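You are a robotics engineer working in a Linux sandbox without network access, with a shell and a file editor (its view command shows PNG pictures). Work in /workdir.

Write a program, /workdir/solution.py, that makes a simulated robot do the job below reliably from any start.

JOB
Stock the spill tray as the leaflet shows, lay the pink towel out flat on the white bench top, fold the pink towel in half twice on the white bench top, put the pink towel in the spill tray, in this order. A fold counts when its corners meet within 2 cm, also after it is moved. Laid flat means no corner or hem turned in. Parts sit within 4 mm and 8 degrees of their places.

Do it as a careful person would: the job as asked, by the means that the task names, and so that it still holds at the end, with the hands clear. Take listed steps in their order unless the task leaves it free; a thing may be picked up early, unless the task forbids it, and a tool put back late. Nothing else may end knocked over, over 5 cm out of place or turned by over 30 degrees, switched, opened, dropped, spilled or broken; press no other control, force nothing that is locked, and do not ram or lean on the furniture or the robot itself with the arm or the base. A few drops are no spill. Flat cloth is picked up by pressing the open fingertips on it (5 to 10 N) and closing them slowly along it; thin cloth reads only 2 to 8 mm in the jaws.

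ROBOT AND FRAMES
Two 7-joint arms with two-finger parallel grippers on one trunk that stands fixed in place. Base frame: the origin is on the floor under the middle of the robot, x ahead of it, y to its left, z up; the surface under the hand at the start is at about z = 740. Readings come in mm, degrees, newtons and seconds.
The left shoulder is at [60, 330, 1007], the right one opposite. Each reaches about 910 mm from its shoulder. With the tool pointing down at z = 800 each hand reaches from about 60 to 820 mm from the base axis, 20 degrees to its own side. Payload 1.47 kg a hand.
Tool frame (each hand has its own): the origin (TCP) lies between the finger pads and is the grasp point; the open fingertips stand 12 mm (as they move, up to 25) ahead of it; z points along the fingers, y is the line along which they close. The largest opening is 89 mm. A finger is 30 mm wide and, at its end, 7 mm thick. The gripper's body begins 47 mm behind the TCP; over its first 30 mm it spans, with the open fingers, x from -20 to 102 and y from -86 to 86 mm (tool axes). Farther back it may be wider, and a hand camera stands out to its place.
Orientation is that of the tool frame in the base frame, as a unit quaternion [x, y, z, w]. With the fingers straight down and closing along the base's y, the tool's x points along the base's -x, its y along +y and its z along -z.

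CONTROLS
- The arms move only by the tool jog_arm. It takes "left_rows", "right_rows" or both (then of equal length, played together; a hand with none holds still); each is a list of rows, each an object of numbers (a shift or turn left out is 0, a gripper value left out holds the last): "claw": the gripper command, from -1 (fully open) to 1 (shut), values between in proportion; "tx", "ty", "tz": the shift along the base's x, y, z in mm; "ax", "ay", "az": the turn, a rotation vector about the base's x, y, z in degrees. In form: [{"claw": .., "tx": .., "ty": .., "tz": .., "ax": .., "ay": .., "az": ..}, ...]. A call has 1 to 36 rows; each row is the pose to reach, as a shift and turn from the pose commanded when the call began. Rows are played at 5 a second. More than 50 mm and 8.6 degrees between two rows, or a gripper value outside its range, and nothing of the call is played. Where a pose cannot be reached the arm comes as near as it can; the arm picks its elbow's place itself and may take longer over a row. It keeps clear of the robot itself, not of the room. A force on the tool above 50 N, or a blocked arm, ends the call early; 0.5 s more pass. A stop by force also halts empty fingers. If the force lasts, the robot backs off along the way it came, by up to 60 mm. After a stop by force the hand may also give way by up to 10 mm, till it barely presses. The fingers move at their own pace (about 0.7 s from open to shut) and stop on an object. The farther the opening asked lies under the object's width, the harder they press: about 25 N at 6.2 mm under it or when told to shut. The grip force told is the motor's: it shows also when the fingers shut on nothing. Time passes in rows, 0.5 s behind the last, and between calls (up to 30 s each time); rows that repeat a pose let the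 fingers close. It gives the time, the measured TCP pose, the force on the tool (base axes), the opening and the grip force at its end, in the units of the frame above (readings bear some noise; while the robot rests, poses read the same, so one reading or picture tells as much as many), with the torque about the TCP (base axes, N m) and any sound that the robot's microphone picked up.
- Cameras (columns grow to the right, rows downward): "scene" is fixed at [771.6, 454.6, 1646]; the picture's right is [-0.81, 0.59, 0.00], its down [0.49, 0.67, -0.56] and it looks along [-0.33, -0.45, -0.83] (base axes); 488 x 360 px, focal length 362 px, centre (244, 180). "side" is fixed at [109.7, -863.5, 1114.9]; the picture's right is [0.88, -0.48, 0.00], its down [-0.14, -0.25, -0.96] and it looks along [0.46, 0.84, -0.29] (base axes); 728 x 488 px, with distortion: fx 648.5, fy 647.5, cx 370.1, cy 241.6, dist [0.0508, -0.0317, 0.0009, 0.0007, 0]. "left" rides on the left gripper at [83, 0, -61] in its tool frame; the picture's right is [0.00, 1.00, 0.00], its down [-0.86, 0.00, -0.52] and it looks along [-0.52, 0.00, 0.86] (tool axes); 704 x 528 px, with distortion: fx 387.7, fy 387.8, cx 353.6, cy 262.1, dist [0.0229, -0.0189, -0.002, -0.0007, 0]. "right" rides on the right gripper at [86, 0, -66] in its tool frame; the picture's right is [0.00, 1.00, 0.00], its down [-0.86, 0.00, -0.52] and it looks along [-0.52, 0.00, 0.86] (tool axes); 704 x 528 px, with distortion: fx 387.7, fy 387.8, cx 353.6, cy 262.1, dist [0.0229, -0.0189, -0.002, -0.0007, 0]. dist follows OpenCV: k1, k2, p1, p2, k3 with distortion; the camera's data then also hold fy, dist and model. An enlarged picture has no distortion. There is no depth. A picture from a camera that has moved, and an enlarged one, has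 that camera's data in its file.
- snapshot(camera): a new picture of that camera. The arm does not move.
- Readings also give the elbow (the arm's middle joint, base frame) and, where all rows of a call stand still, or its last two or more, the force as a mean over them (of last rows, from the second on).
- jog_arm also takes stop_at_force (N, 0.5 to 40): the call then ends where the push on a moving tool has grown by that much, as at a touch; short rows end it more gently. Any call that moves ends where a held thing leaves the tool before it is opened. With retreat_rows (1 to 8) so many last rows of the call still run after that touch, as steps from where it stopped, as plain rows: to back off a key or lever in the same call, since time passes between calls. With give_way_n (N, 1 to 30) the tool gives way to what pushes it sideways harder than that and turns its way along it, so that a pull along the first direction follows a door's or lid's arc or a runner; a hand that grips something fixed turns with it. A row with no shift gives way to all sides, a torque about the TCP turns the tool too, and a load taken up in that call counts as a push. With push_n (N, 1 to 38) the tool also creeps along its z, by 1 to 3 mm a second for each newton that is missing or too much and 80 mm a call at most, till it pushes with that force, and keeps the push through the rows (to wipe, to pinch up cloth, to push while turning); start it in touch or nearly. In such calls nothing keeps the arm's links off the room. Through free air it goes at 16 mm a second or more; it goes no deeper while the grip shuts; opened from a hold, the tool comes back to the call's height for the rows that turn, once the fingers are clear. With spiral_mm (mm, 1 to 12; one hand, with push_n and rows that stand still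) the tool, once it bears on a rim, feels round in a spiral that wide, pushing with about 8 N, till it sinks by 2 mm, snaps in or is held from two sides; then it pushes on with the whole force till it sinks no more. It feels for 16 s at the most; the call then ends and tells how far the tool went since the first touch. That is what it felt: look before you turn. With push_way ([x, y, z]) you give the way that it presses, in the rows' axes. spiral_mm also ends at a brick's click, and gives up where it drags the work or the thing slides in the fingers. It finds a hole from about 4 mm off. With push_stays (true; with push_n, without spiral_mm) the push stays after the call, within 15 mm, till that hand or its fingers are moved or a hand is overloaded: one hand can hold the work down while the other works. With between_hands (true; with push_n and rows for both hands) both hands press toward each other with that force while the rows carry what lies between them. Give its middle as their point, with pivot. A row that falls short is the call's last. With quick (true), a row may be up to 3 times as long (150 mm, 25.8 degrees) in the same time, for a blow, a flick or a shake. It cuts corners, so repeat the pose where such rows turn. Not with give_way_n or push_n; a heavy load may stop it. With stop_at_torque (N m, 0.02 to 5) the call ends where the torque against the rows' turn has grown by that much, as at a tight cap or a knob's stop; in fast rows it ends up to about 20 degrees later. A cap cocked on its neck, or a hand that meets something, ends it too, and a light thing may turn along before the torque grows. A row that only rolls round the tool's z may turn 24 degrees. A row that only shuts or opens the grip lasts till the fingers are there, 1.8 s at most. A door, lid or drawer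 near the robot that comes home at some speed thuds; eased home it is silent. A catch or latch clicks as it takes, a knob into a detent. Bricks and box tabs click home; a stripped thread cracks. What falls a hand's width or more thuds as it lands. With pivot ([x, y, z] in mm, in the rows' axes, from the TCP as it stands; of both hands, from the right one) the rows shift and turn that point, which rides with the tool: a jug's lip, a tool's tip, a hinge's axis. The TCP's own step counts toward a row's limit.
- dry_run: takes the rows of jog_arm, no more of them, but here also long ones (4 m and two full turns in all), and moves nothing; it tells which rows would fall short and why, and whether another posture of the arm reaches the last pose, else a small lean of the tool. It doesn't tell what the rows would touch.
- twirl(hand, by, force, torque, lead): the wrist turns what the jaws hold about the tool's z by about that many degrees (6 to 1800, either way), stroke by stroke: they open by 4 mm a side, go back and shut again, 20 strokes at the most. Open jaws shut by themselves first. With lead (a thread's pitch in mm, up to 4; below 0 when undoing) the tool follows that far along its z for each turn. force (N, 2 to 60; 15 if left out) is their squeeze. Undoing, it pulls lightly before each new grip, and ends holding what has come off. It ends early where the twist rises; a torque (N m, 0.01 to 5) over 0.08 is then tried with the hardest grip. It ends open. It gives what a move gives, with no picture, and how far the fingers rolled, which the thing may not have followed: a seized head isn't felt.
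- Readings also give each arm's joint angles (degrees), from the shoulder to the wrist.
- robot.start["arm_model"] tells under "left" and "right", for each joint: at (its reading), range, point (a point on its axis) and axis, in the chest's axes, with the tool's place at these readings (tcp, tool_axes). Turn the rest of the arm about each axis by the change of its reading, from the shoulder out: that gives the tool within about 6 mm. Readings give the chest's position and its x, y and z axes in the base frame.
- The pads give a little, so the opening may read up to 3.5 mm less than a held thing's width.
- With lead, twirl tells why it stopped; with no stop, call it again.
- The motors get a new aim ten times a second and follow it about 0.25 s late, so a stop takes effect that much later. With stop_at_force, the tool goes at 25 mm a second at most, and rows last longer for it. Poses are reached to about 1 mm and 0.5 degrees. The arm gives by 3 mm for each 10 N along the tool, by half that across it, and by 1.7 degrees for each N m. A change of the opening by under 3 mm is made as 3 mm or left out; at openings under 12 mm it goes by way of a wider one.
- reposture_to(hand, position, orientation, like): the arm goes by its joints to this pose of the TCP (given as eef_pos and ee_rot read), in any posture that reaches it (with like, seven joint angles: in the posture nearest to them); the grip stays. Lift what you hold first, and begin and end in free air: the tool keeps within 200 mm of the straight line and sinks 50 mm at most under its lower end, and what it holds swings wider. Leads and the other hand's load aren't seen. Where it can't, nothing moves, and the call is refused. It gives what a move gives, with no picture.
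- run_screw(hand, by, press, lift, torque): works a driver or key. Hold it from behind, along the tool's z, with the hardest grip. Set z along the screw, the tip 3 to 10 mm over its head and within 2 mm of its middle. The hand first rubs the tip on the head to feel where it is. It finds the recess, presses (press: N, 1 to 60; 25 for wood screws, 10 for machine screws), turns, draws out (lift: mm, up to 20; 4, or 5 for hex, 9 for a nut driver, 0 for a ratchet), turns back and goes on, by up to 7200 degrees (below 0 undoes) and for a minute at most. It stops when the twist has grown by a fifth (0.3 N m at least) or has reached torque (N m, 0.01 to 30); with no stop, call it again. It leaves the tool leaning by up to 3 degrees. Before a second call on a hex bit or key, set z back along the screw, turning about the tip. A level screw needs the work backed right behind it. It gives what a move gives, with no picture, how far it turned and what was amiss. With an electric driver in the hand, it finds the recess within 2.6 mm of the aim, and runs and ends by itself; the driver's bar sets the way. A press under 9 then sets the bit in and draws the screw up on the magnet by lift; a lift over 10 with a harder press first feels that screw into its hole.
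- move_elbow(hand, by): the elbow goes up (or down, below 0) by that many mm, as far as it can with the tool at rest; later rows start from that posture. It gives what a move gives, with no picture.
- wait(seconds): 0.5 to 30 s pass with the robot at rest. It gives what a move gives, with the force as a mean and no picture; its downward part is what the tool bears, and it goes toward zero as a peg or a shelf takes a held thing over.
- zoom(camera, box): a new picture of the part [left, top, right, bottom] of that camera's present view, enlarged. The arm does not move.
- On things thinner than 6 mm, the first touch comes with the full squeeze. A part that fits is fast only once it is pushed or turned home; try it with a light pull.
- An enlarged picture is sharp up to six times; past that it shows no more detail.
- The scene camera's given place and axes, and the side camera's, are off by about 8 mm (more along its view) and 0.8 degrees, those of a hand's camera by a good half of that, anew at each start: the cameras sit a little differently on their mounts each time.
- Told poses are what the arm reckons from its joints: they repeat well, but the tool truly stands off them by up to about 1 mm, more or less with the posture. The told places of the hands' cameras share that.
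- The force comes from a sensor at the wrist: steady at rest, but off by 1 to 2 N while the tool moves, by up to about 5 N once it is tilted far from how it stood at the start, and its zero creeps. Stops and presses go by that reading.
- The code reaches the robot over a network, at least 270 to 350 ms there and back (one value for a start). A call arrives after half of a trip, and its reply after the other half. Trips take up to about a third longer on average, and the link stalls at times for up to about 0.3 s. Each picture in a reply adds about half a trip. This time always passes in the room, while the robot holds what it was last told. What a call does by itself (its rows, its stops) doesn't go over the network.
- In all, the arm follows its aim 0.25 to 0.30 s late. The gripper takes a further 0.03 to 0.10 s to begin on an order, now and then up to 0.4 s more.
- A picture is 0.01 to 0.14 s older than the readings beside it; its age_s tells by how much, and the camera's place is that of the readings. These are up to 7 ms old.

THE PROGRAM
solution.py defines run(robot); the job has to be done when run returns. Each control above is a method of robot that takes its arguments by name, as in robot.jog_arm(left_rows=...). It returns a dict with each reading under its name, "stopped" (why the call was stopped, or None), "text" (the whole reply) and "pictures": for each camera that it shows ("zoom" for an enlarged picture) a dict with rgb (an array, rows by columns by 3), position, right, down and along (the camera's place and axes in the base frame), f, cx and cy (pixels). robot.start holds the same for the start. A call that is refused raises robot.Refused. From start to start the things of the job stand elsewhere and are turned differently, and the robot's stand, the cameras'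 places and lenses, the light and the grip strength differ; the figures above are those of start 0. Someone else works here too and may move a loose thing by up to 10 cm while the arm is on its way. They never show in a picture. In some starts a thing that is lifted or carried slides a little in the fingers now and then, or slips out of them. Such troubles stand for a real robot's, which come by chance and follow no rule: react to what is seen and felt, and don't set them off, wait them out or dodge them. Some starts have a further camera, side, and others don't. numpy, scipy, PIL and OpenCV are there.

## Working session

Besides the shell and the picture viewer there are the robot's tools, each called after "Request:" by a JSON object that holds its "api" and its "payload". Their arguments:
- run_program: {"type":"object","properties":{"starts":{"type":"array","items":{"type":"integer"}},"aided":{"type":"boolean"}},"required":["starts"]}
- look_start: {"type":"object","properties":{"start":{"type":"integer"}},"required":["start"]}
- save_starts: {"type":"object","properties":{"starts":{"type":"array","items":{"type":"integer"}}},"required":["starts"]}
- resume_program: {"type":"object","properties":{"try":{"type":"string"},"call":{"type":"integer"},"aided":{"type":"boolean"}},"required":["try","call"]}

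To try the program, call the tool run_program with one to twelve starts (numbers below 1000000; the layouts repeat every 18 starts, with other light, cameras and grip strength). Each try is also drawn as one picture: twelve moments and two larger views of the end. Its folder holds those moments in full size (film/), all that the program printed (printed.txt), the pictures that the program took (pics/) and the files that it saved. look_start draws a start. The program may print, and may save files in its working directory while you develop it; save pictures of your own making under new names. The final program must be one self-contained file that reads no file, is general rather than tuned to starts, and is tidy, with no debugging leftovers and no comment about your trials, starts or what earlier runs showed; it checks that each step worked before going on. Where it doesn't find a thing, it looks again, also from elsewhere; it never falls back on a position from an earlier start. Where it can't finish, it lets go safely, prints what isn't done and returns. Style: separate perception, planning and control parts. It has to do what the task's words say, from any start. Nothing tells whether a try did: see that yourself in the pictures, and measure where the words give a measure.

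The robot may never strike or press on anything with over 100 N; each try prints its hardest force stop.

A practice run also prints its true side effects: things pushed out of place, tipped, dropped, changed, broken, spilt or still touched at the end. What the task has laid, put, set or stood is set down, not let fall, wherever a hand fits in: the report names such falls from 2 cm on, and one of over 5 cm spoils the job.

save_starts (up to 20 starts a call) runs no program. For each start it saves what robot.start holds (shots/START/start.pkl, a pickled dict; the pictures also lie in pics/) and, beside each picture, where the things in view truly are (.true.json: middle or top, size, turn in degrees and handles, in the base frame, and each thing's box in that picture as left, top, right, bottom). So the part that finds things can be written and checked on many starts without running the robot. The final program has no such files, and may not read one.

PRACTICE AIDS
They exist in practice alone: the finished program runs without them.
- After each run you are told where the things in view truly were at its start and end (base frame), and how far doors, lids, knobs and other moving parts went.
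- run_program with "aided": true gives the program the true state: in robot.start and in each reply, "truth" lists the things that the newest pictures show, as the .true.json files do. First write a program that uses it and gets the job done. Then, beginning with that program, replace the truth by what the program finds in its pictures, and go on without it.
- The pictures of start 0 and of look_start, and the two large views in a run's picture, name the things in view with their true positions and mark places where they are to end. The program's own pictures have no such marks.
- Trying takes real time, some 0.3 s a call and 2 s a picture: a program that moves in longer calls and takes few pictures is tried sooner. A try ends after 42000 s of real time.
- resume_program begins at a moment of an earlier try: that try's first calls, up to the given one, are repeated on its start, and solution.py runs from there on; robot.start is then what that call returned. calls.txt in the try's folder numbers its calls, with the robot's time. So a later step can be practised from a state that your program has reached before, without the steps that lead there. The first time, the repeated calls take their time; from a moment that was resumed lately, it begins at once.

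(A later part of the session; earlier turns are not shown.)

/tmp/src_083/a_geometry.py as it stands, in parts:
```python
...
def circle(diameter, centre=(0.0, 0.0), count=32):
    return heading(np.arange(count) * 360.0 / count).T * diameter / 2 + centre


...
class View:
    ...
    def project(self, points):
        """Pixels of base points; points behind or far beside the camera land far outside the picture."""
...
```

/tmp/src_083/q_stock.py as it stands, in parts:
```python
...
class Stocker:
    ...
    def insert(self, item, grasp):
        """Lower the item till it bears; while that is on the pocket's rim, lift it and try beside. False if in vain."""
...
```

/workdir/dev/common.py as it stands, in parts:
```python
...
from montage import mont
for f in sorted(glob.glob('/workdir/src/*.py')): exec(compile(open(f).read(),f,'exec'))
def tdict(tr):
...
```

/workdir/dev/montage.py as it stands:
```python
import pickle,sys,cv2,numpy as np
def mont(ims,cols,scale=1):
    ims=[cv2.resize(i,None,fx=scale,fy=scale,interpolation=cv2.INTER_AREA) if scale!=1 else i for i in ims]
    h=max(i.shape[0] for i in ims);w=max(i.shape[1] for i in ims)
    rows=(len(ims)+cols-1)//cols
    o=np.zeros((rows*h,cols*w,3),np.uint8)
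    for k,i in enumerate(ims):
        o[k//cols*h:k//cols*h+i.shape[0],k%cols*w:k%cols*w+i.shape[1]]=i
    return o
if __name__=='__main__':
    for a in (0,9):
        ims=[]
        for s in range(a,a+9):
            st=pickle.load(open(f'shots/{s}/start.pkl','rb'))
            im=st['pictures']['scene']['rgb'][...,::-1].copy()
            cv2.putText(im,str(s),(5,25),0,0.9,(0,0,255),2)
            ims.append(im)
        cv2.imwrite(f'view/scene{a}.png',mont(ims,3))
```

```bash
cd /workdir && cat src/e_cloth.py src/m_control.py src/z_run.py
```

```text
# ======================================================================================
# Perception: the towel
# ======================================================================================

OUTLINE_STEP = 2.0
# Size and allowed misfit of the towel when flat, folded once and folded twice.
TOWEL_SHAPES = (((TOWEL_LONG, TOWEL_SHORT), (13.0, 16.0, 20.0)),
                ((TOWEL_LONG + 3, TOWEL_SHORT / 2 + 3), (18.0, 14.0, 26.0)),
                ((TOWEL_LONG / 2 + 4, TOWEL_SHORT / 2 + 4), (34.0, 18.0, 26.0)))


@dataclass(frozen=True)
class Tip:
    """A spot where the towel's outline juts out. doubt is the log of the odds against its being a bare corner."""
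    xy: np.ndarray
    inward: np.ndarray
    doubt: float


@dataclass(frozen=True)
class Cloth:
    """The towel's outline from above, evenly spaced and anticlockwise; seen is False where it may go on unseen."""
    outline: np.ndarray
    seen: np.ndarray
    view: View

    @property
    def is_whole(self):
        return self.seen.mean() > 0.985

    @property
    def middle(self):
        return middle_of(self.outline)

    @property
    def cover(self):
        return area_of(self.outline) / (TOWEL_LONG * TOWEL_SHORT)

    @property
    def is_doubled(self):
        """Whether it lies roughly as if folded, so that what looks like one corner is two or four."""
        return any(np.all(np.less(self.misfit(size), (50, 26, 60))) for size, _ in TOWEL_SHAPES[1:])

    def tips(self):
        before, after = (np.degrees(np.arctan2(*(np.roll(self.outline, steps, 0) - self.outline).T[::-1]))
                         for steps in (14, -14))
        angles = (before - after) % 360
        peaks = (angles < 140) & (angles == ndimage.minimum_filter1d(angles, 25, mode="wrap")) & self.seen
        return [Tip(self.outline[k], heading(after[k] + angles[k] / 2), self.doubt_at(k)) for k in np.flatnonzero(peaks)]

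    def doubt_at(self, index):
        """A corner is square and sharp, and the cloth about it is smooth; a fold's end is blunt, round or creased."""
        legs = [np.take(self.outline, index + side * np.arange(3, 14), 0, mode="wrap") - self.outline[index]
                for side in (-1, 1)]
        (first, first_foot), (second, second_foot) = (np.polyfit(np.arange(len(leg)), leg, 1) for leg in legs)
        angle = (bearing(first) - bearing(second)) % 360
        if not 65 < angle < 150:
            return -0.3 if angle < 90 else 8.0
        meeting = first_foot + first * np.linalg.solve(np.array([first, -second]).T, second_foot - first_foot)[0]
        roundness = np.linalg.norm(self.outline - self.outline[index] - meeting, axis=1).min() * np.tan(np.radians(angle / 2))
        return float(1.0 + 0.084 * max(angle - 90, 0) + 1.05 * min(roundness, 12)
                     + 1.4 * np.log(creasing(self.view, self.outline[index])))

    def corners(self):
        """Its four outermost points, anticlockwise, the first two being the ends of a long side."""
        box = cv2.boxPoints(cv2.minAreaRect(self.outline.astype(np.float32)))
        along = unit(max(box[1] - box[0], box[2] - box[1], key=norm))
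        return self.outline[np.argmax(self.outline @ (rectangle((2, 2)) @ [along, across(along)]).T, 0)]

    def misfit(self, size):
        """By how much it differs from a rectangle of this size: in its sides, its straightness and its diagonals."""
        corners = self.corners()
        sides = np.linalg.norm(np.roll(corners, -1, 0) - corners, axis=1)
        return (np.abs(sides - np.tile(size, 2)).max(), np.abs(outside_by(corners, self.outline)).max(),
                abs(norm(corners[0] - corners[2]) - norm(corners[1] - corners[3])))

    def has_folds(self, count):
        """Whether it has the shape of the towel lying flat, or folded in half so many times."""
        size, slack = TOWEL_SHAPES[count]
        if count == 0 and (self.cover < 0.96 or sum(tip.doubt < 3.2 for tip in self.tips()) < 4):
            return False
        return bool(np.all(np.less(self.misfit(size), slack)))

    def side_facing(self, way):
        """The corners, beginning with the ends of the side that faces that way."""
        turns = [np.roll(self.corners(), -k, 0) for k in range(4)]
        return max(turns, key=lambda corners: unit(corners[0] + corners[1] - corners[2] - corners[3]) @ way)

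    def edge_near(self, xy, outward):
        """The point of the outline that lies on the line through xy in that direction."""
        offsets = self.outline - xy
        near = (np.abs(offsets @ across(outward)) < 12) & (np.abs(offsets @ outward) < 45)
        return xy + outward * (np.median(offsets[near] @ outward) if near.any() else 0.0)

    def midway(self, xy, way, half):
        """The point half way between the two edges that lie about so far from xy, that way and the other."""
        return (self.edge_near(xy + half * way, way) + self.edge_near(xy - half * way, -way)) / 2

    def shift_from(self, earlier, around, most=14):
        """How far the outline around a spot lies from an earlier one; None if it is not the same there."""
        points = self.outline[self.seen & (np.linalg.norm(self.outline - around, axis=1) < 110)]
        if len(points) < 25:
            return None
        shifts = LevelMap((-most - 2,) * 2, (most + 3,) * 2, 1.0).points.reshape(-1, 2)
        misses = np.minimum(cKDTree(earlier.outline).query(points[None] - shifts[:, None])[0], 10).mean(1)
        best = np.argmin(misses + 0.02 * np.linalg.norm(shifts, axis=1))
        return shifts[best] if misses[best] < 5.5 and norm(shifts[best]) < most else None


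def towel_mask(view):
    mask = cv2.morphologyEx(tint_mask(view, PINK).astype(np.uint8), cv2.MORPH_OPEN, np.ones((2, 2)))
    return cv2.morphologyEx(mask, cv2.MORPH_CLOSE, np.ones((3, 3)))


def creasing(view, xy, radius=22.0):
    """How steeply the towel's shade changes about this spot."""
    if not hasattr(view, "creases"):
        shade = np.log(cv2.GaussianBlur(view.rgb.sum(2, dtype=np.float32), (0, 0), 1.0) + 10)
        rows, columns = np.nonzero(cv2.erode(towel_mask(view), np.ones((7, 7))))
        view.creases = np.stack([columns, rows], 1), np.hypot(*np.gradient(shade))[rows, columns]
    pixels, slopes = view.creases
    point = at_height(xy, BENCH_Z + TOWEL_LAYER)
    near = np.linalg.norm(pixels - view.project(point), axis=1) < radius / view.pixel_size(point)
    return max(np.percentile(slopes[near], 95), 0.004) if near.sum() > 10 else 0.06


def spot_cloth(view, thickness=TOWEL_LAYER, level=BENCH_Z):
    """The towel in a picture, or None. Its outline is the foot of its near edges and the top of its far ones."""
    contours = cv2.findContours(towel_mask(view), cv2.RETR_EXTERNAL, cv2.CHAIN_APPROX_NONE)[0]
    if not contours:
        return None
    pixels = max(contours, key=cv2.contourArea)[:, 0].astype(float)
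    feet, tops = (view.on_level(pixels, level + z)[:, :2] for z in (TOWEL_LAYER / 2, thickness - TOWEL_LAYER / 2))
    if not 50 ** 2 < area_of(feet) < 1000 ** 2:
        return None
    onward = ndimage.gaussian_filter1d(feet, 4, axis=0, order=1, mode="wrap")
    points = np.where(((across(onward.T).T * (feet - view.position[:2])).sum(1) < 0)[:, None], tops, feet)
    points = ndimage.gaussian_filter1d(points, 1, axis=0, mode="wrap")
    lengths = np.cumsum(np.linalg.norm(points - np.roll(points, 1, 0), axis=1))
    x, y, seen = (np.interp(np.arange(0, lengths[-1], OUTLINE_STEP), lengths, values, period=lengths[-1])
                  for values in (*points.T, clear_pixels(view, pixels, 2)))
    return Cloth(np.stack([x, y], 1), seen > 0.99, view)

# ======================================================================================
# Control
# ======================================================================================

FULL_OPENING = 89.0
ROWS_PER_SECOND = 5.0
ROWS_PER_CALL = 36
TURN_PER_ROW = 8.0
TURN_PER_CALL = 140.0
FELL_SHORT = "the arm fell short"


def claw_for(opening):
    return float(np.clip(1 - 2 * opening / FULL_OPENING, -1, 1))


class Rig:
    """The robot's arms, grippers and cameras, in terms of poses and views."""

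    def __init__(self, robot):
        self.robot = robot
        self.reading = robot.start
        self.mounts = {hand: np.zeros(6) for hand in HANDS}
        self.whites = {}

    def call(self, control, **arguments):
        reply = getattr(self.robot, control)(**arguments)
        if "left_eef_pos" in reply:
            self.reading = reply
        return reply

    def pose(self, hand):
        pos = np.array(self.reading[f"{hand}_eef_pos"], float)
        axes = Rotation.from_quat(self.reading[f"{hand}_ee_rot"]).as_matrix()
        forearm = bearing(pos - self.reading[f"{hand}_elbow"])
        wound = forearm + SIDE[hand] * (self.reading[f"{hand}_joint angles"][6] + 180.0)
        return Pose.from_axes(pos, axes, wound)

    def opening(self, hand):
        return self.reading[f"{hand}_opening"]

    def is_gripping(self, hand):
        return self.reading[f"{hand}_gripper_force"] > 5 and self.opening(hand) > 1

    def force(self, hand):
        return np.array(self.reading.get(f"{hand}_mean force", self.reading[f"{hand}_ft_force"]), float)

    def look(self, camera):
        picture = self.call("snapshot", camera=camera)["pictures"][camera]
        white = self.whites.setdefault(camera, white_of(picture["rgb"]))
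        if camera in HANDS:
            return View(picture, white, self.mounts[camera], self.pose(camera), self.opening(camera))
        return View(picture, white)

    def look_closely(self, hand, point, half):
        """An enlarged picture of what lies within so far of a point, or None if that is out of view."""
        view = self.look(hand)
        pixel, reach = view.project(point), half / view.pixel_size(point)
        if not view.shows(pixel, reach / 2):
            return None
        box = np.clip(np.append(pixel - reach, pixel + reach), 0, view.rgb.shape[1::-1] * 2)
        picture = self.call("zoom", camera=hand, box=[int(edge) for edge in box])["pictures"]["zoom"]
        return View(picture, view.white, view.mount, view.hand_pose, view.opening)

    @staticmethod
    def row(start, pose, opening=None):
        turn = np.degrees(Rotation.from_matrix(pose.axes @ start.axes.T).as_rotvec())
        row = dict(zip(("tx", "ty", "tz", "ax", "ay", "az"), map(float, np.append(pose.pos - start.pos, turn))))
        if opening is not None:
            row["claw"] = claw_for(opening)
        return row

    def follow(self, paths, speed=220.0, openings=None, **options):
        """Take one or both hands through their waypoints, in step. Returns why it stopped early, or None."""
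        openings = openings or {}
        last = {hand: self.pose(hand) for hand in paths}
        steps = []
        for waypoints in zip(*paths.values()):
            goal = dict(zip(paths, waypoints))
            count = max(rows_between(last[hand], goal[hand], speed) for hand in paths)
            steps += [{h: last[h].toward(goal[h], (k + 1) / count) for h in paths} for k in range(count)]
            last = goal
        while steps:
            start = {hand: self.pose(hand) for hand in paths}
            count = 1
            while count < min(len(steps), ROWS_PER_CALL) and all(
                    turn_between(start[h], steps[count][h]) < TURN_PER_CALL for h in paths):
                count += 1
            rows = {f"{h}_rows": [self.row(start[h], step[h], openings.get(h)) for step in steps[:count]]
                    for h in paths}
            stopped = self.call("jog_arm", **rows, **options)["stopped"]
            if stopped:
                return stopped
            if not all(self.is_at(hand, steps[count - 1][hand], 12.0) for hand in paths):
                return FELL_SHORT
            steps = steps[count:]
        return None

    def move(self, hand, *waypoints, opening=None, **options):
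        return self.follow({hand: waypoints}, openings={hand: opening}, **options)

    def play(self, paths, openings, repeat=1):
        """Go through poses that lie close together, each with its own opening and for so many rows."""
        self.call("jog_arm", **{f"{hand}_rows": [self.row(self.pose(hand), pose, opening)
                                                 for pose, opening in zip(poses, openings) for _ in range(repeat)]
                                for hand, poses in paths.items()})

    def settle(self, hand, pose, tolerance=0.4):
        """Go the last little way to a pose."""
        for _ in range(2):
            if norm(self.pose(hand).pos - pose.pos) > tolerance:
                self.move(hand, pose, pose)

    def is_at(self, hand, pose, tolerance=6.0):
        now = self.pose(hand)
        return norm(now.pos - pose.pos) < tolerance and turn_between(now, pose) < 4

    def grip(self, openings):
        self.call("jog_arm", **{f"{hand}_rows": [{"claw": claw_for(opening)}] * 2 for hand, opening in openings.items()})

    def open_slowly(self, hands, opening):
        self.call("jog_arm", **{f"{hand}_rows": [{"claw": claw_for(step)} for step in np.linspace(
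            min(self.opening(hand) + 10, opening), opening, 5)] for hand in hands})

    def press(self, hands, openings, push, drifts=None):
        """Keep these hands pushing along their fingers while they go through the openings.
        A hand's drift is its level shift for each millimetre that it has opened. True if a hand was overloaded."""
        def row(hand, opening):
            shift = max(opening - self.opening(hand), 0.0) * drifts[hand] if drifts else np.zeros(2)
            return {"claw": claw_for(opening), "tx": float(shift[0]), "ty": float(shift[1])}

        rows = {f"{hand}_rows": [row(hand, step) for step in openings] for hand in hands}
        return "limit" in (self.call("jog_arm", push_n=push, **rows)["stopped"] or "")

    def hold_down(self, hand, push):
        """Press along the fingers, and keep pressing till the hand is moved."""
        self.call("jog_arm", push_n=push, push_stays=True, **{f"{hand}_rows": [{"tz": 0.0}] * 10})

    def reposture(self, hand, pose, elbow_out=False):
        """Go by the joints, into the posture with the elbow up and the forearm untwisted; or with the elbow a little
        to the side, from where the arm can stretch across the bench without the shoulder coming to its stop."""
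        outward = bearing(pose.pos - SHOULDER[hand])
        like = np.array([-SIDE[hand] * outward, -15, 0, 110, 0, 85, SIDE[hand] * (pose.yaw - outward) - 180])
        if elbow_out:
            like += [-75, 35, 80, 0, -20, 0, 15]
        try:
            self.call("reposture_to", hand=hand, position=[float(v) for v in pose.pos], like=[float(v) for v in like],
                      orientation=[float(v) for v in Rotation.from_matrix(pose.axes).as_quat()])
        except self.robot.Refused:
            self.move(hand, pose)


def rows_between(first, second, speed):
    turns = Rotation.from_matrix([first.toward(second, share).axes for share in np.linspace(0, 1, 13)])
    fastest = 12 * np.degrees((turns[1:] * turns[:-1].inv()).magnitude().max())
    return int(np.ceil(max(norm(second.pos - first.pos) * ROWS_PER_SECOND / speed, fastest / TURN_PER_ROW, 1.0)))



# ======================================================================================
# The job as a whole
# ======================================================================================

def clear_hands(worker):
    """Set down whatever the hands still hold, let go of it, and take them out of the way."""
    rig = worker.rig
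    for hand in HANDS:
        if rig.is_gripping(hand):
            rig.move(hand, rig.pose(hand).at_z(LAY_Z), stop_at_force=3, speed=25)
        rig.grip({hand: min(rig.opening(hand) + 30, FULL_OPENING)})
    for hand in HANDS:
        worker.park(hand)


def run(robot):
    worker = Worker(robot)
    stocker, folder = Stocker(worker), Folder(worker)
    try:
        worker.survey()
        for item in KIT:
            stocker.stock(item)
        folder.finish()
        print("Done: the tray is stocked, and the folded towel lies in it.")
    except (Trouble, robot.Refused) as trouble:
        undone = [f"put the {item.name} in its pocket" for item in KIT if item not in worker.world.stocked]
        print(f"Stopped: {trouble}. Not done: {'; '.join(undone + folder.steps_left())}.")
    clear_hands(worker)
```

```bash
cd /workdir && cat src/p_bench.py; cat dev/x_spy.py dev/x_towel.py dev/x_var.py dev/x_loop.py; cat dev/res.sh dev/v1.sh dev/lasts.sh
```

```text
# ======================================================================================
# The job: getting about and looking round
# ======================================================================================

def parking(hand):
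    return Pose(np.array([340.0, 480.0 * SIDE[hand], HIGH_Z]), 200.0 * SIDE[hand])


class Worker:
    """Joins the rig and what is known of the bench."""

    def __init__(self, robot):
        self.rig = Rig(robot)
        self.world = World()

    def go(self, hand, goal, opening=None, load=None, but=()):
        """Take a hand to a pose, clear of all that is known. Returns why it stopped early, or None."""
        self.park(OTHER[hand])
        if load is None and self.rig.pose(hand).pos[2] > HIGH_Z - 10:
            self.swing_over(hand, goal)
        for last_try in (False, True):
            waypoints = route(hand, self.rig.pose(hand), goal, self.world, max(opening or 0.0, self.rig.opening(hand)),
                              load, but)
            stopped = self.rig.move(hand, *waypoints, opening=opening, speed=220.0 if load is None else 110.0)
            if stopped != FELL_SHORT or last_try:
                return stopped
            self.swing_over(hand, goal)

    def swing_over(self, hand, goal, elbow_out=False):
        """Come to high above a pose, in the arm's easiest posture."""
        self.rise(hand)
        self.rig.reposture(hand, drawn_in(hand, goal.at_z(max(HIGH_Z, goal.pos[2]))), elbow_out)

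    def rise(self, hand):
        pose = self.rig.pose(hand)
        if pose.pos[2] < HIGH_Z - 10:
            self.rig.move(hand, drawn_in(hand, pose.at_z(min(pose.pos[2] + 100, HIGH_Z))),
                          drawn_in(hand, pose.at_z(HIGH_Z)))

    def park(self, hand):
        if not self.rig.is_at(hand, parking(hand)):
            self.rise(hand)
            self.rig.reposture(hand, parking(hand))

    def look_from_above(self, hand, pose):
        self.park(OTHER[hand])
        self.rise(hand)
        if self.rig.is_at(hand, parking(hand)) or self.rig.move(hand, pose, opening=FULL_OPENING):
            self.rig.reposture(hand, pose)
        if self.rig.opening(hand) < FULL_OPENING - 5:
            self.rig.grip({hand: FULL_OPENING})
        return self.rig.look(hand)

    def find_tray(self):
        """The tray's rough place, seen from above; the scene camera tells where to look first."""
        hint = self.world.tray or spot_tray(self.rig.look("scene"))
        spots = ([hint.xy] if hint else []) + [np.array([480.0, y]) for y in (-300.0, -30.0, -560.0)]
        for _ in range(7):
            xy = spots.pop(0) if spots else np.array([480.0, -300.0])
            middle = at_height(xy, TRAY_TOP)
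            view = self.look_from_above("right", viewing("right", middle, 430, middle_yaw("right", middle), slant=25))
            tray = spot_tray(view)
            if tray is not None and norm(tray.xy - xy) < 50:
                return fit_tray([view], tray, hiding=replace(self.world, tray=tray).stocked_solids())[0]
            if tray is not None:
                spots.insert(0, tray.xy)
        raise Trouble("the tray was not found")

    def calibrate_right(self):
        """See the tray from all round with the right hand, which gives its place and the camera's mount."""
        for _ in range(3):
            tray = self.find_tray()
            middle = at_height(tray.xy, TRAY_TOP)
            views = [self.look_from_above("right", viewing("right", middle, height,
                                                           middle_yaw("right", middle) + turn, aside, slant))
                     for turn, height, aside, slant in ((-125, 420, 110, 20), (-45, 350, -90, 18),
                                                        (45, 430, -120, 24), (125, 350, 90, 18))]
            places = [place for place in (spot_tray(view, tray) for view in views) if place is not None]
            if len(places) < 3:
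                continue
            rough = Place(np.median([p.xy for p in places], 0),
                          tray.yaw + np.median([wrap(p.yaw - tray.yaw) for p in places]))
            tray, mount, share = fit_tray(views, rough, free_mount=True)
            if share > 0.5:
                self.world.tray, self.rig.mounts["right"] = tray, mount
                return views
        raise Trouble("the tray could not be measured")

    def calibrate_left(self):
        """The left camera's mount, from the tray's known place."""
        middle = at_height(self.world.tray.xy, TRAY_TOP)
        views = [self.look_from_above("left", aiming("left", middle + shift, middle, twist, slant))
                 for shift, twist, slant in (([-30, 260, 330], 22, 20), ([-90, 170, 290], -22, 20))]
        rough = spot_tray(views[-1], self.world.tray)
        if rough is not None and norm(rough.xy - self.world.tray.xy) < 22:
            _, mount, share = fit_tray(views, self.world.tray, place_doubt=0.0, free_mount=True)
            if share > 0.45:
                self.rig.mounts["left"] = mount
                return views
        return None

    def survey(self):
        """Calibrate the hand cameras and find everything on the bench."""
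        for hand in HANDS:
            self.park(hand)
        for _ in range(3):
            views = self.calibrate_right()
            more = self.calibrate_left()
            if more:
                break
        else:
            raise Trouble("the left camera could not be calibrated")
        views += more + self.sweep("left") + [self.rig.look("scene")]
        self.world.leaflet = spot_leaflet(views, self.world.tray)
        self.world.front_x = spot_front_edge(views[:-1], self.world.tray)
        if self.world.leaflet is None or self.world.front_x is None:
            raise Trouble("the leaflet or the bench's edge was not found")
        self.note_things(views)

    def sweep(self, hand):
        """Pictures of a hand's half of the bench."""
        views = []
        for y in (170.0, 460.0):
            pos = np.array([540.0, SIDE[hand] * y, 1130.0])
            views.append(self.look_from_above(hand, drawn_in(hand, Pose(pos, SIDE[hand] * 270.0))))
        return views

    def note_things(self, views, items=KIT, fallen=False):
        """Take the towel and these items to be where most of the pictures agree that they are."""
        world = self.world
        cloths = [cloth for cloth in map(spot_cloth, views) if cloth is not None and cloth.is_whole]
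        if cloths:
            world.towel = hull_of(cloths[0].outline)
        for item in items:
            votes = [(score ** 3 * (1.0 if view.hand_pose else 0.5), index, frame) for index, view in enumerate(views)
                     for score, frame in spot_item(view, item, world.levels_at, fallen)[:3] if score > 0.55]
            support = [weight + sum({i: w for w, i, f in reversed(votes) if norm(f.pos - frame.pos) < 40}.values())
                       for weight, _, frame in votes]
            if votes:
                world.loose[item] = votes[int(np.argmax(support))][2]

import pickle, time, traceback
np.set_printoptions(suppress=True, linewidth=200, precision=1)
class Spy:
    """Development wrapper: keeps the truth and the pictures."""
    def __init__(self, robot):
        self._r=robot; self.start=robot.start; self.Refused=robot.Refused; self.T={}; self.n=0; self.data=[]; self.reading=robot.start; self.rig=None; self.real={}; self.t0=time.time()
        self._note(robot.start)
    def _note(self,r):
        for t in r.get('truth',[]):
            if 'centre' in t: self.T[t['name']]=t
    def __getattr__(self,name):
        def f(**k):
            t0=time.time(); r=getattr(self._r,name)(**k); self.n+=1; self._note(r); self.real[name]=self.real.get(name,0)+time.time()-t0
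            if 'left_eef_pos' in r: self.reading=r
            if r.get('stopped'): print('  [%d] stopped: %s'%(self.n,r['stopped'][:90]))
            for c,p in r.get('pictures',{}).items():
                cam=k.get('camera',c)
                self.data.append(dict(tag=str(self.n),cam=cam,pic=p,truth=r.get('truth',[]),white=None if self.rig is None else self.rig.whites.get(cam),mount=None if self.rig is None or cam not in HANDS else self.rig.mounts[cam].copy(),reading={a:b for a,b in self.reading.items() if a not in('pictures','truth','text')}))
            return r
        return f
    def dump(self): print('REAL',round(time.time()-self.t0),{k:round(v) for k,v in self.real.items()},len(self.data),'pics'); pickle.dump(self.data,open('data.pkl','wb'))
    def err(self,name,place,period=360):
        t=self.T.get(name)
        return None if t is None or place is None else '%s %.1f z%d tilt%d'%((place.xy-t['centre'][:2]).round(1),wrap(place.yaw-t['yaw'],period),t['foot_top_z'][0],t['tilt'])
    def ferr(self,item,f):
        t=self.T.get(item.name)
        return None if t is None or f is None else '%s %.1f %s | z%d tilt%d'%((item_middle(item,f)-t['centre']).round(1),0 if item.is_round else wrap(f.yaw-t['yaw'],90),'up' if f.is_upright else 'LYING %d'%f.yaw,t['foot_top_z'][0],t['tilt'])
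def trace(spy,obj,name,show=lambda r,*a,**k:r):
    f=getattr(obj,name) if not isinstance(obj,dict) else obj[name]
    def g(*a,**k):
        r=f(*a,**k); print('  [%d t%d] %s'%(spy.n,spy.reading['time'],name),show(r,*a,**k)); return r
    if isinstance(obj,dict): obj[name]=g
    else: setattr(obj,name,g)
def trace_stock(spy,w,st):
    def inh(it):
        t=spy.T.get(it.name); return t and ((w.rig.pose('right').to_local(t['centre'])-[0,0,it.grip_height-it.height/2]).round(1),t['tilt'])
    trace(spy,st,'measure',lambda r,h,it:(h,it.name[:8],spy.ferr(it,r)))
    trace(spy,st,'search',lambda r,it:spy.ferr(it,w.world.loose.get(it)))
    trace(spy,st,'take',lambda r,it,g,fp:(g.hand,r is not None,'lean',round(norm(g.pose.lean)),fp))
    trace(spy,st,'relay',lambda r,it,g:spy.ferr(it,w.world.loose.get(it)))
    trace(spy,st,'as_held',lambda r,it,g:((r.held.pos-g.held.pos).round(1),'true',inh(it)))
    trace(spy,st,'insert',lambda r,it,g:(r,(w.rig.pose('right').pos-pocket_pose(w.world,it).pos).round(1)))
    trace(spy,st.seat.__func__.__globals__,'refine_tray',lambda r,*a:spy.err('spill tray',r))
    trace(spy,st.seat.__func__.__globals__,'fit_tray',lambda r,*a,**k:round(float(r[2]),2))
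    trace(spy,st,'make_room')
    f=w.rig.follow
    def follow(paths,*a,**k):
        r=f(paths,*a,**k)
        if r==FELL_SHORT: print('  [%d] FELL SHORT'%spy.n,{h:(w.rig.pose(h).pos.round(),p[-1].pos.round(),round(p[-1].yaw),w.rig.reading[h+'_joint angles']) for h,p in paths.items()},[b for a,b in w.rig.reading.items() if 'reach' in a])
        return r
    w.rig.follow=follow
def do_stock(spy,w):
    st=Stocker(w); trace_stock(spy,w,st)
    w.survey()
    print('mounts',{h:w.rig.mounts[h].round(2).tolist() for h in HANDS},'tray',spy.err('spill tray',w.world.tray),'leaf',spy.err('leaflet',w.world.leaflet),w.world.front_x,w.rig.reading['time'])
    for it,p in w.world.loose.items(): print('  ',it.name,spy.ferr(it,p))
    for it in KIT:
        st.stock(it); print('STOCKED',it.name,spy.ferr(it,w.world.pocket(it)),w.rig.reading['time'],spy.n)
    print('STATE',[[*map(float,p.xy.round(1)),round(float(p.yaw),1)] for p in (w.world.tray,w.world.leaflet)]+[w.world.front_x,[w.rig.mounts[h].round(2).tolist() for h in HANDS],[[round(float(x),3) for x in w.rig.whites[h]] for h in HANDS]])
def corners(spy): return np.array(spy.T['pink towel']['own_corners']) if 'pink towel' in spy.T else np.zeros((4,3))
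def tinfo(spy):
    t=spy.T.get('pink towel')
    if not t: return ''
    c=corners(spy); d=np.linalg.norm(c[:,None,:2]-c[None,:,:2],axis=2)
    return 'open %.2f top %d z%s d01,12,23,30,02,13 %s'%(t['lies_open'],t['top_z'],(c[:,2]-743).astype(int).tolist(),[int(d[a,b]) for a,b in((0,1),(1,2),(2,3),(3,0),(0,2),(1,3))])
def rel(spy,way):
    """folded once: top corner minus bottom corner (out, along +y), near -y first; twice: L2..L4 minus L1 (out, toward the loose edge)"""
    c=corners(spy); A=np.array([way,across(way)]).T
    if np.ptp(c[:,:2]@A,axis=0).max()<120:
        order=ORDER or list(np.argsort(c[:,2])); c=c[order]; A[:,1]*=np.sign((c[:,:2].mean(0)-spy.T['pink towel']['centre'][:2])@A[:,1])
        d=np.linalg.norm(c[:,None,:2]-c[None,:,:2],axis=2).max()
        return ' REL %s z%s max %d'%(((c[1:,:2]-c[0,:2])@A).round().astype(int).tolist(),(c[:,2]-c[0,2]).astype(int).tolist(),d)
    A[:,1]*=np.sign(A[1,1]); i=np.argsort(c[:,1]); r=[sorted(i[k:k+2],key=lambda j:BOTTOM.index(j) if BOTTOM else c[j,2]) for k in(0,2)]
    ORDER[:]=[r[1][0],r[1][1],r[0][1],r[0][0]]
    return ' REL %s'%np.array([(c[b,:2]-c[a,:2])@A for a,b in r]).round().astype(int).tolist()
ORDER=[]; BOTTOM=[]
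def which(spy,xy):
    d=np.linalg.norm(corners(spy)[:,:2]-xy[:2],axis=1); return '%d@%d'%(d.argmin(),d.min())
def trace_towel(spy,w,f):
    H=f.hands; G=f.finish.__func__.__globals__
    inwell=lambda r:outside_by(w.world.well,r.middle)[0]<0
    def obs(r,folds=0,*a):
        c=r.corners(); sides=np.linalg.norm(np.roll(c,-1,0)-c,axis=1)
        return 'f%d cover %.2f mid %s ang %d sides %s mis %s dbt %s | %s'%(folds,r.cover,r.middle.astype(int),wrap(bearing(c[1]-c[0])-90,180),sides.round().astype(int),np.array(r.misfit(TOWEL_SHAPES[folds][0])).round().astype(int),np.sort([t.doubt for t in r.tips()])[:4].max(initial=0).round(1),tinfo(spy)[:18 if folds else 999]+(rel(spy,-f.fold_faces)+(' well %.0f %s'%(outside_by(w.world.well,r.outline).max(),(w.world.tray.to_local(r.middle)-WELL_CENTRE).round()) if inwell(r) else '') if folds else ''))
    trace(spy,H,'observe',obs)
    g=H.pinch
    def pinch(poses,pn):
        tags={h:which(spy,p.pos) for h,p in poses.items()}
        try: g(poses,pn)
        except Mishap: print('  [%d] take FAILED'%spy.n,tags,{h:w.rig.pose(h).pos.round() for h in poses}); raise
        print('  [%d] take'%spy.n,tags,{h[0]:w.rig.opening(h) for h in poses})
    H.pinch=pinch
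    p0=w.rig.press
    def press(hands,*a):
        r=p0(hands,*a)
        if min(w.rig.opening(h) for h in hands)<3 or len(hands)==1: print('  [%d] press'%spy.n,{h[0]:(w.rig.opening(h),w.rig.pose(h).pos[2],w.rig.force(h)[2]) for h in hands})
        return r
    w.rig.press=press
    trace(spy,H,'stretch',lambda r,room,hold,span:('span',round(r),'side',hold.side))
    pl=w.rig.play
    def play(paths,ops,**k):
        pl(paths,ops,**k)
        if ops[-1]==0: print('  [%d] scoop'%spy.n,{h[0]:(w.rig.opening(h),round(w.rig.force(h)[2],1)) for h in paths})
    w.rig.play=play
    def local(sps):
        out={}
        for h,sp in sps.items():
            c=corners(spy); c=c[np.argsort(np.linalg.norm(c[:,:2]-sp.pos[:2],axis=1))[:2 if f.folds==0 else 4]]
            if f.folds: c=corners(spy)[ORDER]
            else: c=c[np.argsort(c[:,2])]
            out[h[0]]=np.c_[(c[:,:2]-sp.pos[:2])@np.array([sp.way,across(sp.way)]).T,c[:,2]-743].round().astype(int).tolist()
        return str(out if f.folds==0 else out.get('r','left only')).replace(' ','')
    spy.local=local
    trace(spy,H,'follow_edge',lambda r,cloth,sps,*a:({h[0]:r[h].round().tolist() for h in r},local({h:sps[h].shifted(r[h]) for h in r})))
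    def cb(r,e):
        c=corners(spy); BOTTOM[:]=list(np.argsort(c[:,2])); t=c[BOTTOM[:2]]; t=t[np.argsort(-t[:,1])]
        return str((r[1],(r[0].middle-e.middle)[:2].round().tolist(),round(r[0].way-90),'seen-true',[(r[0].spot(h)-x)[:2].round().tolist() for h,x in zip(HANDS,t)])).replace('.0','')
    trace(spy,H,'lower_edge',cb)
    sd=H.smooth_down
    def smooth(hands,*a):
        P={h:w.rig.pose(h).pos for h in hands}; c=corners(spy); I={h:min(BOTTOM[2:] if f.folds==0 and BOTTOM else range(4),key=lambda i:norm(c[i]-P[h])) for h in hands}; ops=[w.rig.opening(h) for h in hands]; sd(hands,*a); c2=corners(spy)
        print('  [%d] smooth'%spy.n,ops,str({h[0]:[(x[I[h]]-P[h]).round().astype(int).tolist() for x in(c,c2)] for h in hands}).replace(' ',''))
    H.smooth_down=smooth
    lg=H.let_go
    def let_go(sps,steps):
        print('  [%d] before release'%spy.n,local(sps),w.rig.force('right').round()); lg(sps,steps); print('  [%d] after release'%spy.n,local(sps))
    H.let_go=let_go
    sc=H.scoop
    def scoop(cloth,sp):
        print('  [%d] unscooped'%spy.n,local({'right':sp})); sp=sc(cloth,sp); print('  [%d] scooped'%spy.n,local({'right':sp})); spy.hang=sp; return sp
    H.scoop=scoop; spy.hang=None
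    trace(spy,f,'shake_out',lambda r,*a:''); trace(spy,f,'recover',lambda r,*a:'')
    c0=H.carry
    def carry(paths,*a):
        try: c0(paths,*a)
        except Mishap: print('  [%d] carry LOST'%spy.n,{h[0]:(w.rig.opening(h),w.rig.pose(h).pos.round(),p[-1].pos.round()) for h,p in paths.items()}); raise
        if spy.hang is not None and len(paths)==1:
            p=w.rig.pose('right'); sp=spy.hang; spy.hang=None; way=turn2(p.yaw-sp.yaw)@sp.way; c=corners(spy)[ORDER]-p.to_base([0,0,25])
            print('  [%d] hanging'%spy.n,str(np.c_[c[:,:2]@np.array([way,across(way)]).T,c[:,2]].round().astype(int).tolist()).replace(' ',''),'lean',(p.lean@np.array([way,across(way)]).T).round())
    H.carry=carry
def do_towel(spy,w,more=lambda *a:0):
    f=Folder(w); trace_towel(spy,w,f); G=f.finish.__func__.__globals__; G['MOST_GOES']=15
    more(spy,w,f); p0=f.put_in_tray
    def put(*a):
        r=p0(*a)
        if r: f.spread=lambda *a:1/0
        return r
    f.put_in_tray=put
    f.finish(); print('DONE',spy.n,tinfo(spy))
def snap(rig,point,half=110,cams=('side','scene')):
    for cam in cams:
        if cam not in FIXED:
            try: FIXED[cam]=View(rig.robot._r.snapshot(camera=cam)['pictures'][cam],np.ones(3))
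            except Exception: FIXED[cam]=None
        v=FIXED[cam]
        if v is None: continue
        px=v.project(np.array(point,float)); r=half/v.pixel_size(point); h,w_=v.rgb.shape[:2]
        box=[max(px[0]-r*1.3,0),max(px[1]-r,0),min(px[0]+r*1.3,w_),min(px[1]+r,h)]
        if box[2]-box[0]>10 and box[3]-box[1]>10: rig.call('zoom',camera=cam,box=[int(b) for b in box]); return
FIXED={}
def closeup(w,hand,point,outward,elev,dist=230,half=55):
    rig=w.rig; point=np.array(point,float)
    eye=point+dist*at_height(outward*np.cos(np.radians(elev)),np.sin(np.radians(elev)))
    lean=max(90-elev-35,0); p=Pose(eye,wound(hand,eye,bearing(-outward)),-lean*outward); p=replace(p,pos=eye-p.axes@CAMERA_IN_TOOL)
    if not can_take(hand,p) or not Room(w.world).fits({hand:[p]},89): print('  cannot view',hand,elev,p.pos.round(),round(p.yaw)); return
    w.park(OTHER[hand])
    if abs(rig.pose(hand).yaw-p.yaw)>100 or rig.is_at(hand,parking(hand)): w.swing_over(hand,p)
    rig.move(hand,p,opening=89); v=rig.look(hand); px=v.project(point); r=max(half/v.pixel_size(point),44)
    rig.call('zoom',camera=hand,box=[int(b) for b in (px[0]-r*4/3,px[1]-r,px[0]+r*4/3,px[1]+r)])
SECONDS=4000
BASE=dict(FOLDS=FOLDS,LAY=LAY)
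def vary(G,rng):
    a=float(rng.choice([3,9])); g=float(rng.choice([20,25])); lean=int(rng.choice([38,48])); back=int(rng.integers(2))
    F=BASE['FOLDS']; G['INNER_LEAD']=a
    G['FOLDS']=(F[0],replace(F[1],gathered=g))
    G['SCOOP']=((15,60,lean,62),(15,5.3+(lean-38)*0.09,lean,62),(-14,5.3+(lean-38)*0.09,lean,62))
    G['CLAMP']=tuple((-14,5.8+(lean-38)*0.09,lean,o) for o in np.arange(58.0,SHUT-1,-4))
    G['LAY']=BASE['LAY'] if not back else ((-255,225,0,SHUT),(-255,182,0,SHUT),(-205,165,0,SHUT),(-165,132,-10,SHUT),(-120,98,-15,SHUT),(-70,60,-15,SHUT),(-38,36,-10,SHUT),(-24,22,5,SHUT))
    return dict(a=a,g=g,lean=lean,back=back)
def record(spy,w,f,cloth,kind,elevs):
    for xy in f.loose_corners(cloth):
        way=-f.fold_faces; out=unit(way+across(way)*np.sign((xy-cloth.middle)@across(way))); p=at_height(xy-8*out,742+5*f.folds)
        for el in elevs:
            pl=peering(Room(w.world),p,out,el)
            if pl is None: print('  cannot peer',el); continue
            hand,pose=pl; w.park(OTHER[hand])
            if norm(w.rig.pose(hand).pos-pose.pos)>150: w.swing_over(hand,pose)
            w.rig.move(hand,pose,opening=89); v=w.rig.look_closely(hand,p,55)
            if v is None: print('  out of view',el)
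            else: spy.data[-1].update(kind=kind,el=el,xy=xy,out=out,way=way,order=list(ORDER),outline=cloth.outline,cycle=PAR['n'])
PAR={'n':0}
def cycle(spy,w,f,vary,seconds):
    H=f.hands; G=f.finish.__func__.__globals__; rng=np.random.default_rng(int(abs(w.world.tray.xy[0])*1000))
    while time.time()-spy.t0<seconds:
        cloth=H.observe(f.folds or 0)
        if f.folds: f.notes=[(c,SURE) for c in f.loose_corners(cloth)]
        was=f.folds
        if was==1 and cloth.is_doubled and PAR['n']==1: record(spy,w,f,cloth,'strip',(35,))
        if f.folds is None or not cloth.has_folds(f.folds): f.folds=0 if cloth.has_folds(0) else None
        if was and not f.folds: print('  REJECTED',was)
        if f.folds==2:
            w.world.tray=w.find_tray(); intray=outside_by(w.world.well,cloth.middle)[0]<0
            record(spy,w,f,cloth,'tray' if intray else 'bench',(35,65))
            if intray: f.folds=None
        if f.folds==0: PAR['n']+=1; print('PAR',PAR['n'],vary(G,rng))
        room=Room(w.world)
        try:
            step={0:f.fold_once,1:f.fold,2:f.put_in_tray}.get(f.folds)
            if step is None or not step(room,cloth):
                if step: print('  NO PLAN',f.folds)
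                f.folds=None; f.spread(room,cloth)
        except (Mishap,spy.Refused) as e: print('  MISHAP',e); f.recover(room)
def run(robot):
    import sys; sys.stdout=open('log.txt','w',buffering=1)
    spy=Spy(robot); w=Worker(spy); spy.rig=w.rig
    try:
        do_stock(spy,w); print('TOWEL from',spy.n); spy.data=[]; f=Folder(w); trace_towel(spy,w,f); cycle(spy,w,f,vary,SECONDS)
    except Exception: traceback.print_exc(file=sys.stdout)
    spy.dump()
#!/bin/bash
# res.sh run "python lines to run with spy,w,rig,f"  -> builds a program that resumes with that run's known state
cd /workdir
{ echo "STATE=$(grep -h '^STATE' runs/$1/log.txt | head -1 | cut -c7-)"
cat <<'PY'
def run(robot):
    import sys; sys.stdout=open('log.txt','w',buffering=1)
    spy=Spy(robot); w=Worker(spy); spy.rig=rig=w.rig; print('STATE',STATE)
    w.world=World(Place(np.array(STATE[0][:2]),STATE[0][2]),Place(np.array(STATE[1][:2]),STATE[1][2]),STATE[2],None,{},list(KIT))
    rig.mounts.update({'left':np.array(STATE[3][0]),'right':np.array(STATE[3][1])})
    rig.whites.update({h:np.float32(x) for h,x in zip(HANDS,STATE[4])} if len(STATE)>4 else {})
    w.world.towel=rectangle((200,300),(STATE[2]+200,100))
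    f=Folder(w); trace_towel(spy,w,f)
    try:
PY
echo "${2:-f.finish()}" | sed 's/^/        /'
cat <<'PY'
        print('DONE',spy.n,tinfo(spy))
    except Exception: traceback.print_exc(file=sys.stdout)
    spy.dump()
PY
} > dev/x_res.py
dev/build.sh dev/x_spy.py dev/x_towel.py dev/x_carry.py dev/x_res.py
#!/bin/bash
cd /workdir; dev/res.sh 048_start10 "f.folds=0; G=f.finish.__func__.__globals__; H=f.hands
$1
f.fold_once(Room(w.world),H.observe(0)); c=H.observe(1)
$2" >/dev/null
#!/bin/bash
cd /workdir; for r in $(ls runs | tail -$1); do echo $r; grep -v '^  File\|^    [a-z]\|^Traceb\|^STATE\|\^\^\|~~\|^REAL\|^DONE\|observe f0' runs/$r/log.txt | sed 's/cover.*sides//; s/dbt.*top/top/; s/np.float64//g' | cut -c1-200; done
```

```bash
cd /workdir && cat dev/zs.py; cat > dev/kinds.py <<'EOF'
import pickle,glob,sys
for r in sorted(glob.glob('runs/%s'%sys.argv[1])):
    try: D=pickle.load(open(r+'/data.pkl','rb'))
    except Exception as e: print(r,e); continue
    print(r,[(d['tag'],d['kind'][0]+str(d['el'])) for d in D if 'kind' in d])
EOF
python dev/kinds.py '090_*'; df -h /workdir | tail -1; nproc
```

```text
"""zs.py cols scale runs: the zoom pictures"""
import sys,glob;sys.path.insert(0,'/workdir/dev')
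from montage import *
ims=[]
for run in sorted(r for p in sys.argv[3:] for r in glob.glob('/workdir/runs/'+p)):
    for e in pickle.load(open(run+'/data.pkl','rb')):
        if e['pic']['f']>700:
            im=e['pic']['rgb'][...,::-1].copy(); cv2.putText(im,f"{run[-7:]} {e['tag']} {e['cam']}",(5,25),0,0.8,(0,0,255),2); ims.append(im)
cv2.imwrite('/workdir/view/a.png',mont(ims,int(sys.argv[1]),float(sys.argv[2])))
runs/090_start48 []
runs/090_start49 []
runs/090_start50 [('306', 's35'), ('311', 's35')]
runs/090_start51 [('495', 'b35'), ('501', 'b65'), ('528', 't35'), ('531', 't65')]
runs/090_start52 [('384', 's35'), ('389', 's35')]
runs/090_start53 [('294', 's35'), ('299', 's35'), ('327', 'b35'), ('333', 'b65'), ('360', 't35'), ('363', 't65')]
runs/090_start54 [('569', 'b35'), ('575', 'b65')]
runs/090_start55 [('452', 's35'), ('457', 's35')]
runs/090_start56 [('352', 's35'), ('357', 's35'), ('601', 'b35'), ('607', 'b65')]
runs/090_start57 [('244', 's35'), ('249', 's35')]
runs/090_start58 [('381', 'b35'), ('387', 'b65')]
runs/090_start59 [('311', 'b35'), ('317', 'b65'), ('439', 'b35'), ('445', 'b65'), ('473', 't35'), ('476', 't65')]
/dev/vda        252G  8.3G   73G  11% /
2
```

```bash
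cd /workdir && cat dev/montage.py | head -30; cat dev/build.sh; sed -n 1,234p src/a_geometry.py | grep -n "class View" -A75
```

```text
import pickle,sys,cv2,numpy as np
def mont(ims,cols,scale=1):
    ims=[cv2.resize(i,None,fx=scale,fy=scale,interpolation=cv2.INTER_AREA) if scale!=1 else i for i in ims]
    h=max(i.shape[0] for i in ims);w=max(i.shape[1] for i in ims)
    rows=(len(ims)+cols-1)//cols
    o=np.zeros((rows*h,cols*w,3),np.uint8)
    for k,i in enumerate(ims):
        o[k//cols*h:k//cols*h+i.shape[0],k%cols*w:k%cols*w+i.shape[1]]=i
    return o
if __name__=='__main__':
    for a in (0,9):
        ims=[]
        for s in range(a,a+9):
            st=pickle.load(open(f'shots/{s}/start.pkl','rb'))
            im=st['pictures']['scene']['rgb'][...,::-1].copy()
            cv2.putText(im,str(s),(5,25),0,0.9,(0,0,255),2)
            ims.append(im)
        cv2.imwrite(f'view/scene{a}.png',mont(ims,3))
#!/bin/bash
# usage: build.sh [extra dev files]
cd /workdir; cat src/*.py "$@" > solution.py; python3 -m py_compile solution.py && wc -l solution.py
179:class View:
180-    """A picture with its camera's model. white is how that camera sees white, and mount is its error:
181-    a turn and a shift in its own axes."""
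182-
183-    def __init__(self, picture, white, mount=None, hand_pose=None, opening=None):
184-        self.rgb = np.ascontiguousarray(picture["rgb"], np.uint8)
185-        self.white, self.hand_pose, self.opening = white, hand_pose, opening
186-        self.told_axes = Rotation.from_matrix(
187-            np.array([picture["right"], picture["down"], picture["along"]], float).T).as_matrix()
188-        self.told_position = np.array(picture["position"], float)
189-        self.matrix = np.array([[picture["f"], 0, picture["cx"] - 0.5],
190-                                [0, picture.get("fy", picture["f"]), picture["cy"] - 0.5], [0, 0, 1.0]])
191-        self.distortion = np.array(picture.get("dist", np.zeros(5)), float)
192-        self.set_mount(np.zeros(6) if mount is None else mount)
193-
194-    def set_mount(self, mount):
195-        self.mount = np.array(mount, float)
196-        self.axes = self.told_axes @ turn3(mount[:3])
197-        self.position = self.told_position + self.told_axes @ mount[3:]
198-
199-    def project(self, points):
200-        """Pixels of base points; points behind or far beside the camera land far outside the picture."""
201-        local = (np.asarray(points, float) - self.position) @ self.axes
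202-        depth = np.maximum(local[..., 2], 1e-3)
203-        x, y = np.clip(local[..., 0] / depth, -20, 20), np.clip(local[..., 1] / depth, -20, 20)
204-        k1, k2, p1, p2, k3 = self.distortion
205-        r2 = np.minimum(x * x + y * y, 2.0)
206-        radial = 1 + r2 * (k1 + r2 * (k2 + r2 * k3))
207-        u = x * radial + 2 * p1 * x * y + p2 * (r2 + 2 * x * x)
208-        v = y * radial + 2 * p2 * x * y + p1 * (r2 + 2 * y * y)
209-        return np.stack([u, v], -1) * np.diag(self.matrix)[:2] + self.matrix[:2, 2]
210-
211-    def rays(self, pixels):
212-        pixels = np.asarray(pixels, float)
213-        flat = cv2.undistortPoints(pixels.reshape(-1, 1, 2), self.matrix, self.distortion).reshape(pixels.shape)
214-        return at_height(flat, 1.0) @ self.axes.T
215-
216-    def on_level(self, pixels, z):
217-        """Where the rays through these pixels meet the height z."""
218-        rays = self.rays(pixels)
219-        return self.position + rays * ((z - self.position[2]) / np.minimum(rays[..., 2:], -1e-6))
220-
221-    def shows(self, pixels, margin=2.0):
222-        rows, columns = self.rgb.shape[:2]
223-        return ((pixels[..., 0] >= margin) & (pixels[..., 0] <= columns - 1 - margin)
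224-                & (pixels[..., 1] >= margin) & (pixels[..., 1] <= rows - 1 - margin))
225-
226-    def pixel_size(self, point):
227-        """Millimetres that one pixel covers at this point."""
228-        return float((np.asarray(point) - self.position) @ self.axes[:, 2]) / self.matrix[0, 0]
229-
230-
231-def sample(image, pixels):
232-    """Image values between pixels, for an array of pixel places of shape (a, b, 2)."""
233-    return cv2.remap(image, pixels.astype(np.float32), None, cv2.INTER_LINEAR, borderMode=cv2.BORDER_CONSTANT)
234-
```

```bash
cd /workdir && cat > dev/peers.py <<'EOF'
"""peers.py cols scale filter runs: recorded close views with the true corners marked"""
import sys,glob;sys.path.insert(0,'/workdir/dev');sys.path.insert(0,'/workdir')
from montage import *
G={}; exec(''.join(open(f).read() for f in sorted(glob.glob('/workdir/src/*.py'))),G)
ims=[]
for run in sorted(r for p in sys.argv[4:] for r in glob.glob('/workdir/runs/'+p)):
    for e in pickle.load(open(run+'/data.pkl','rb')):
        if 'kind' in e and eval(sys.argv[3],dict(e)):
            v=G['View'](e['pic'],e['white'],e['mount']); im=e['pic']['rgb'][...,::-1].copy()
            t=[t for t in e['truth'] if t['name']=='pink towel']
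            if t:
                c=np.array(t[0]['own_corners'])[e['order']]
                for k,p in enumerate(v.project(c)):
                    p=tuple(int(x) for x in p); cv2.circle(im,p,3,(255,0,0),-1); cv2.putText(im,str(k+1),(p[0]+5,p[1]),0,0.6,(255,0,0),1)
            cv2.putText(im,f"{run[-7:]} {e['tag']} {e['kind']}{e['el']}",(5,25),0,0.8,(0,0,255),2); ims.append(im)
print(len(ims),ims[0].shape)
cv2.imwrite('/workdir/view/a.png',mont(ims,int(sys.argv[1]),float(sys.argv[2])))
EOF
python dev/peers.py 4 0.7 "kind!='strip'" '090_start51' '090_start53' '090_start59'
```

```text
14 (525, 704, 3)
```

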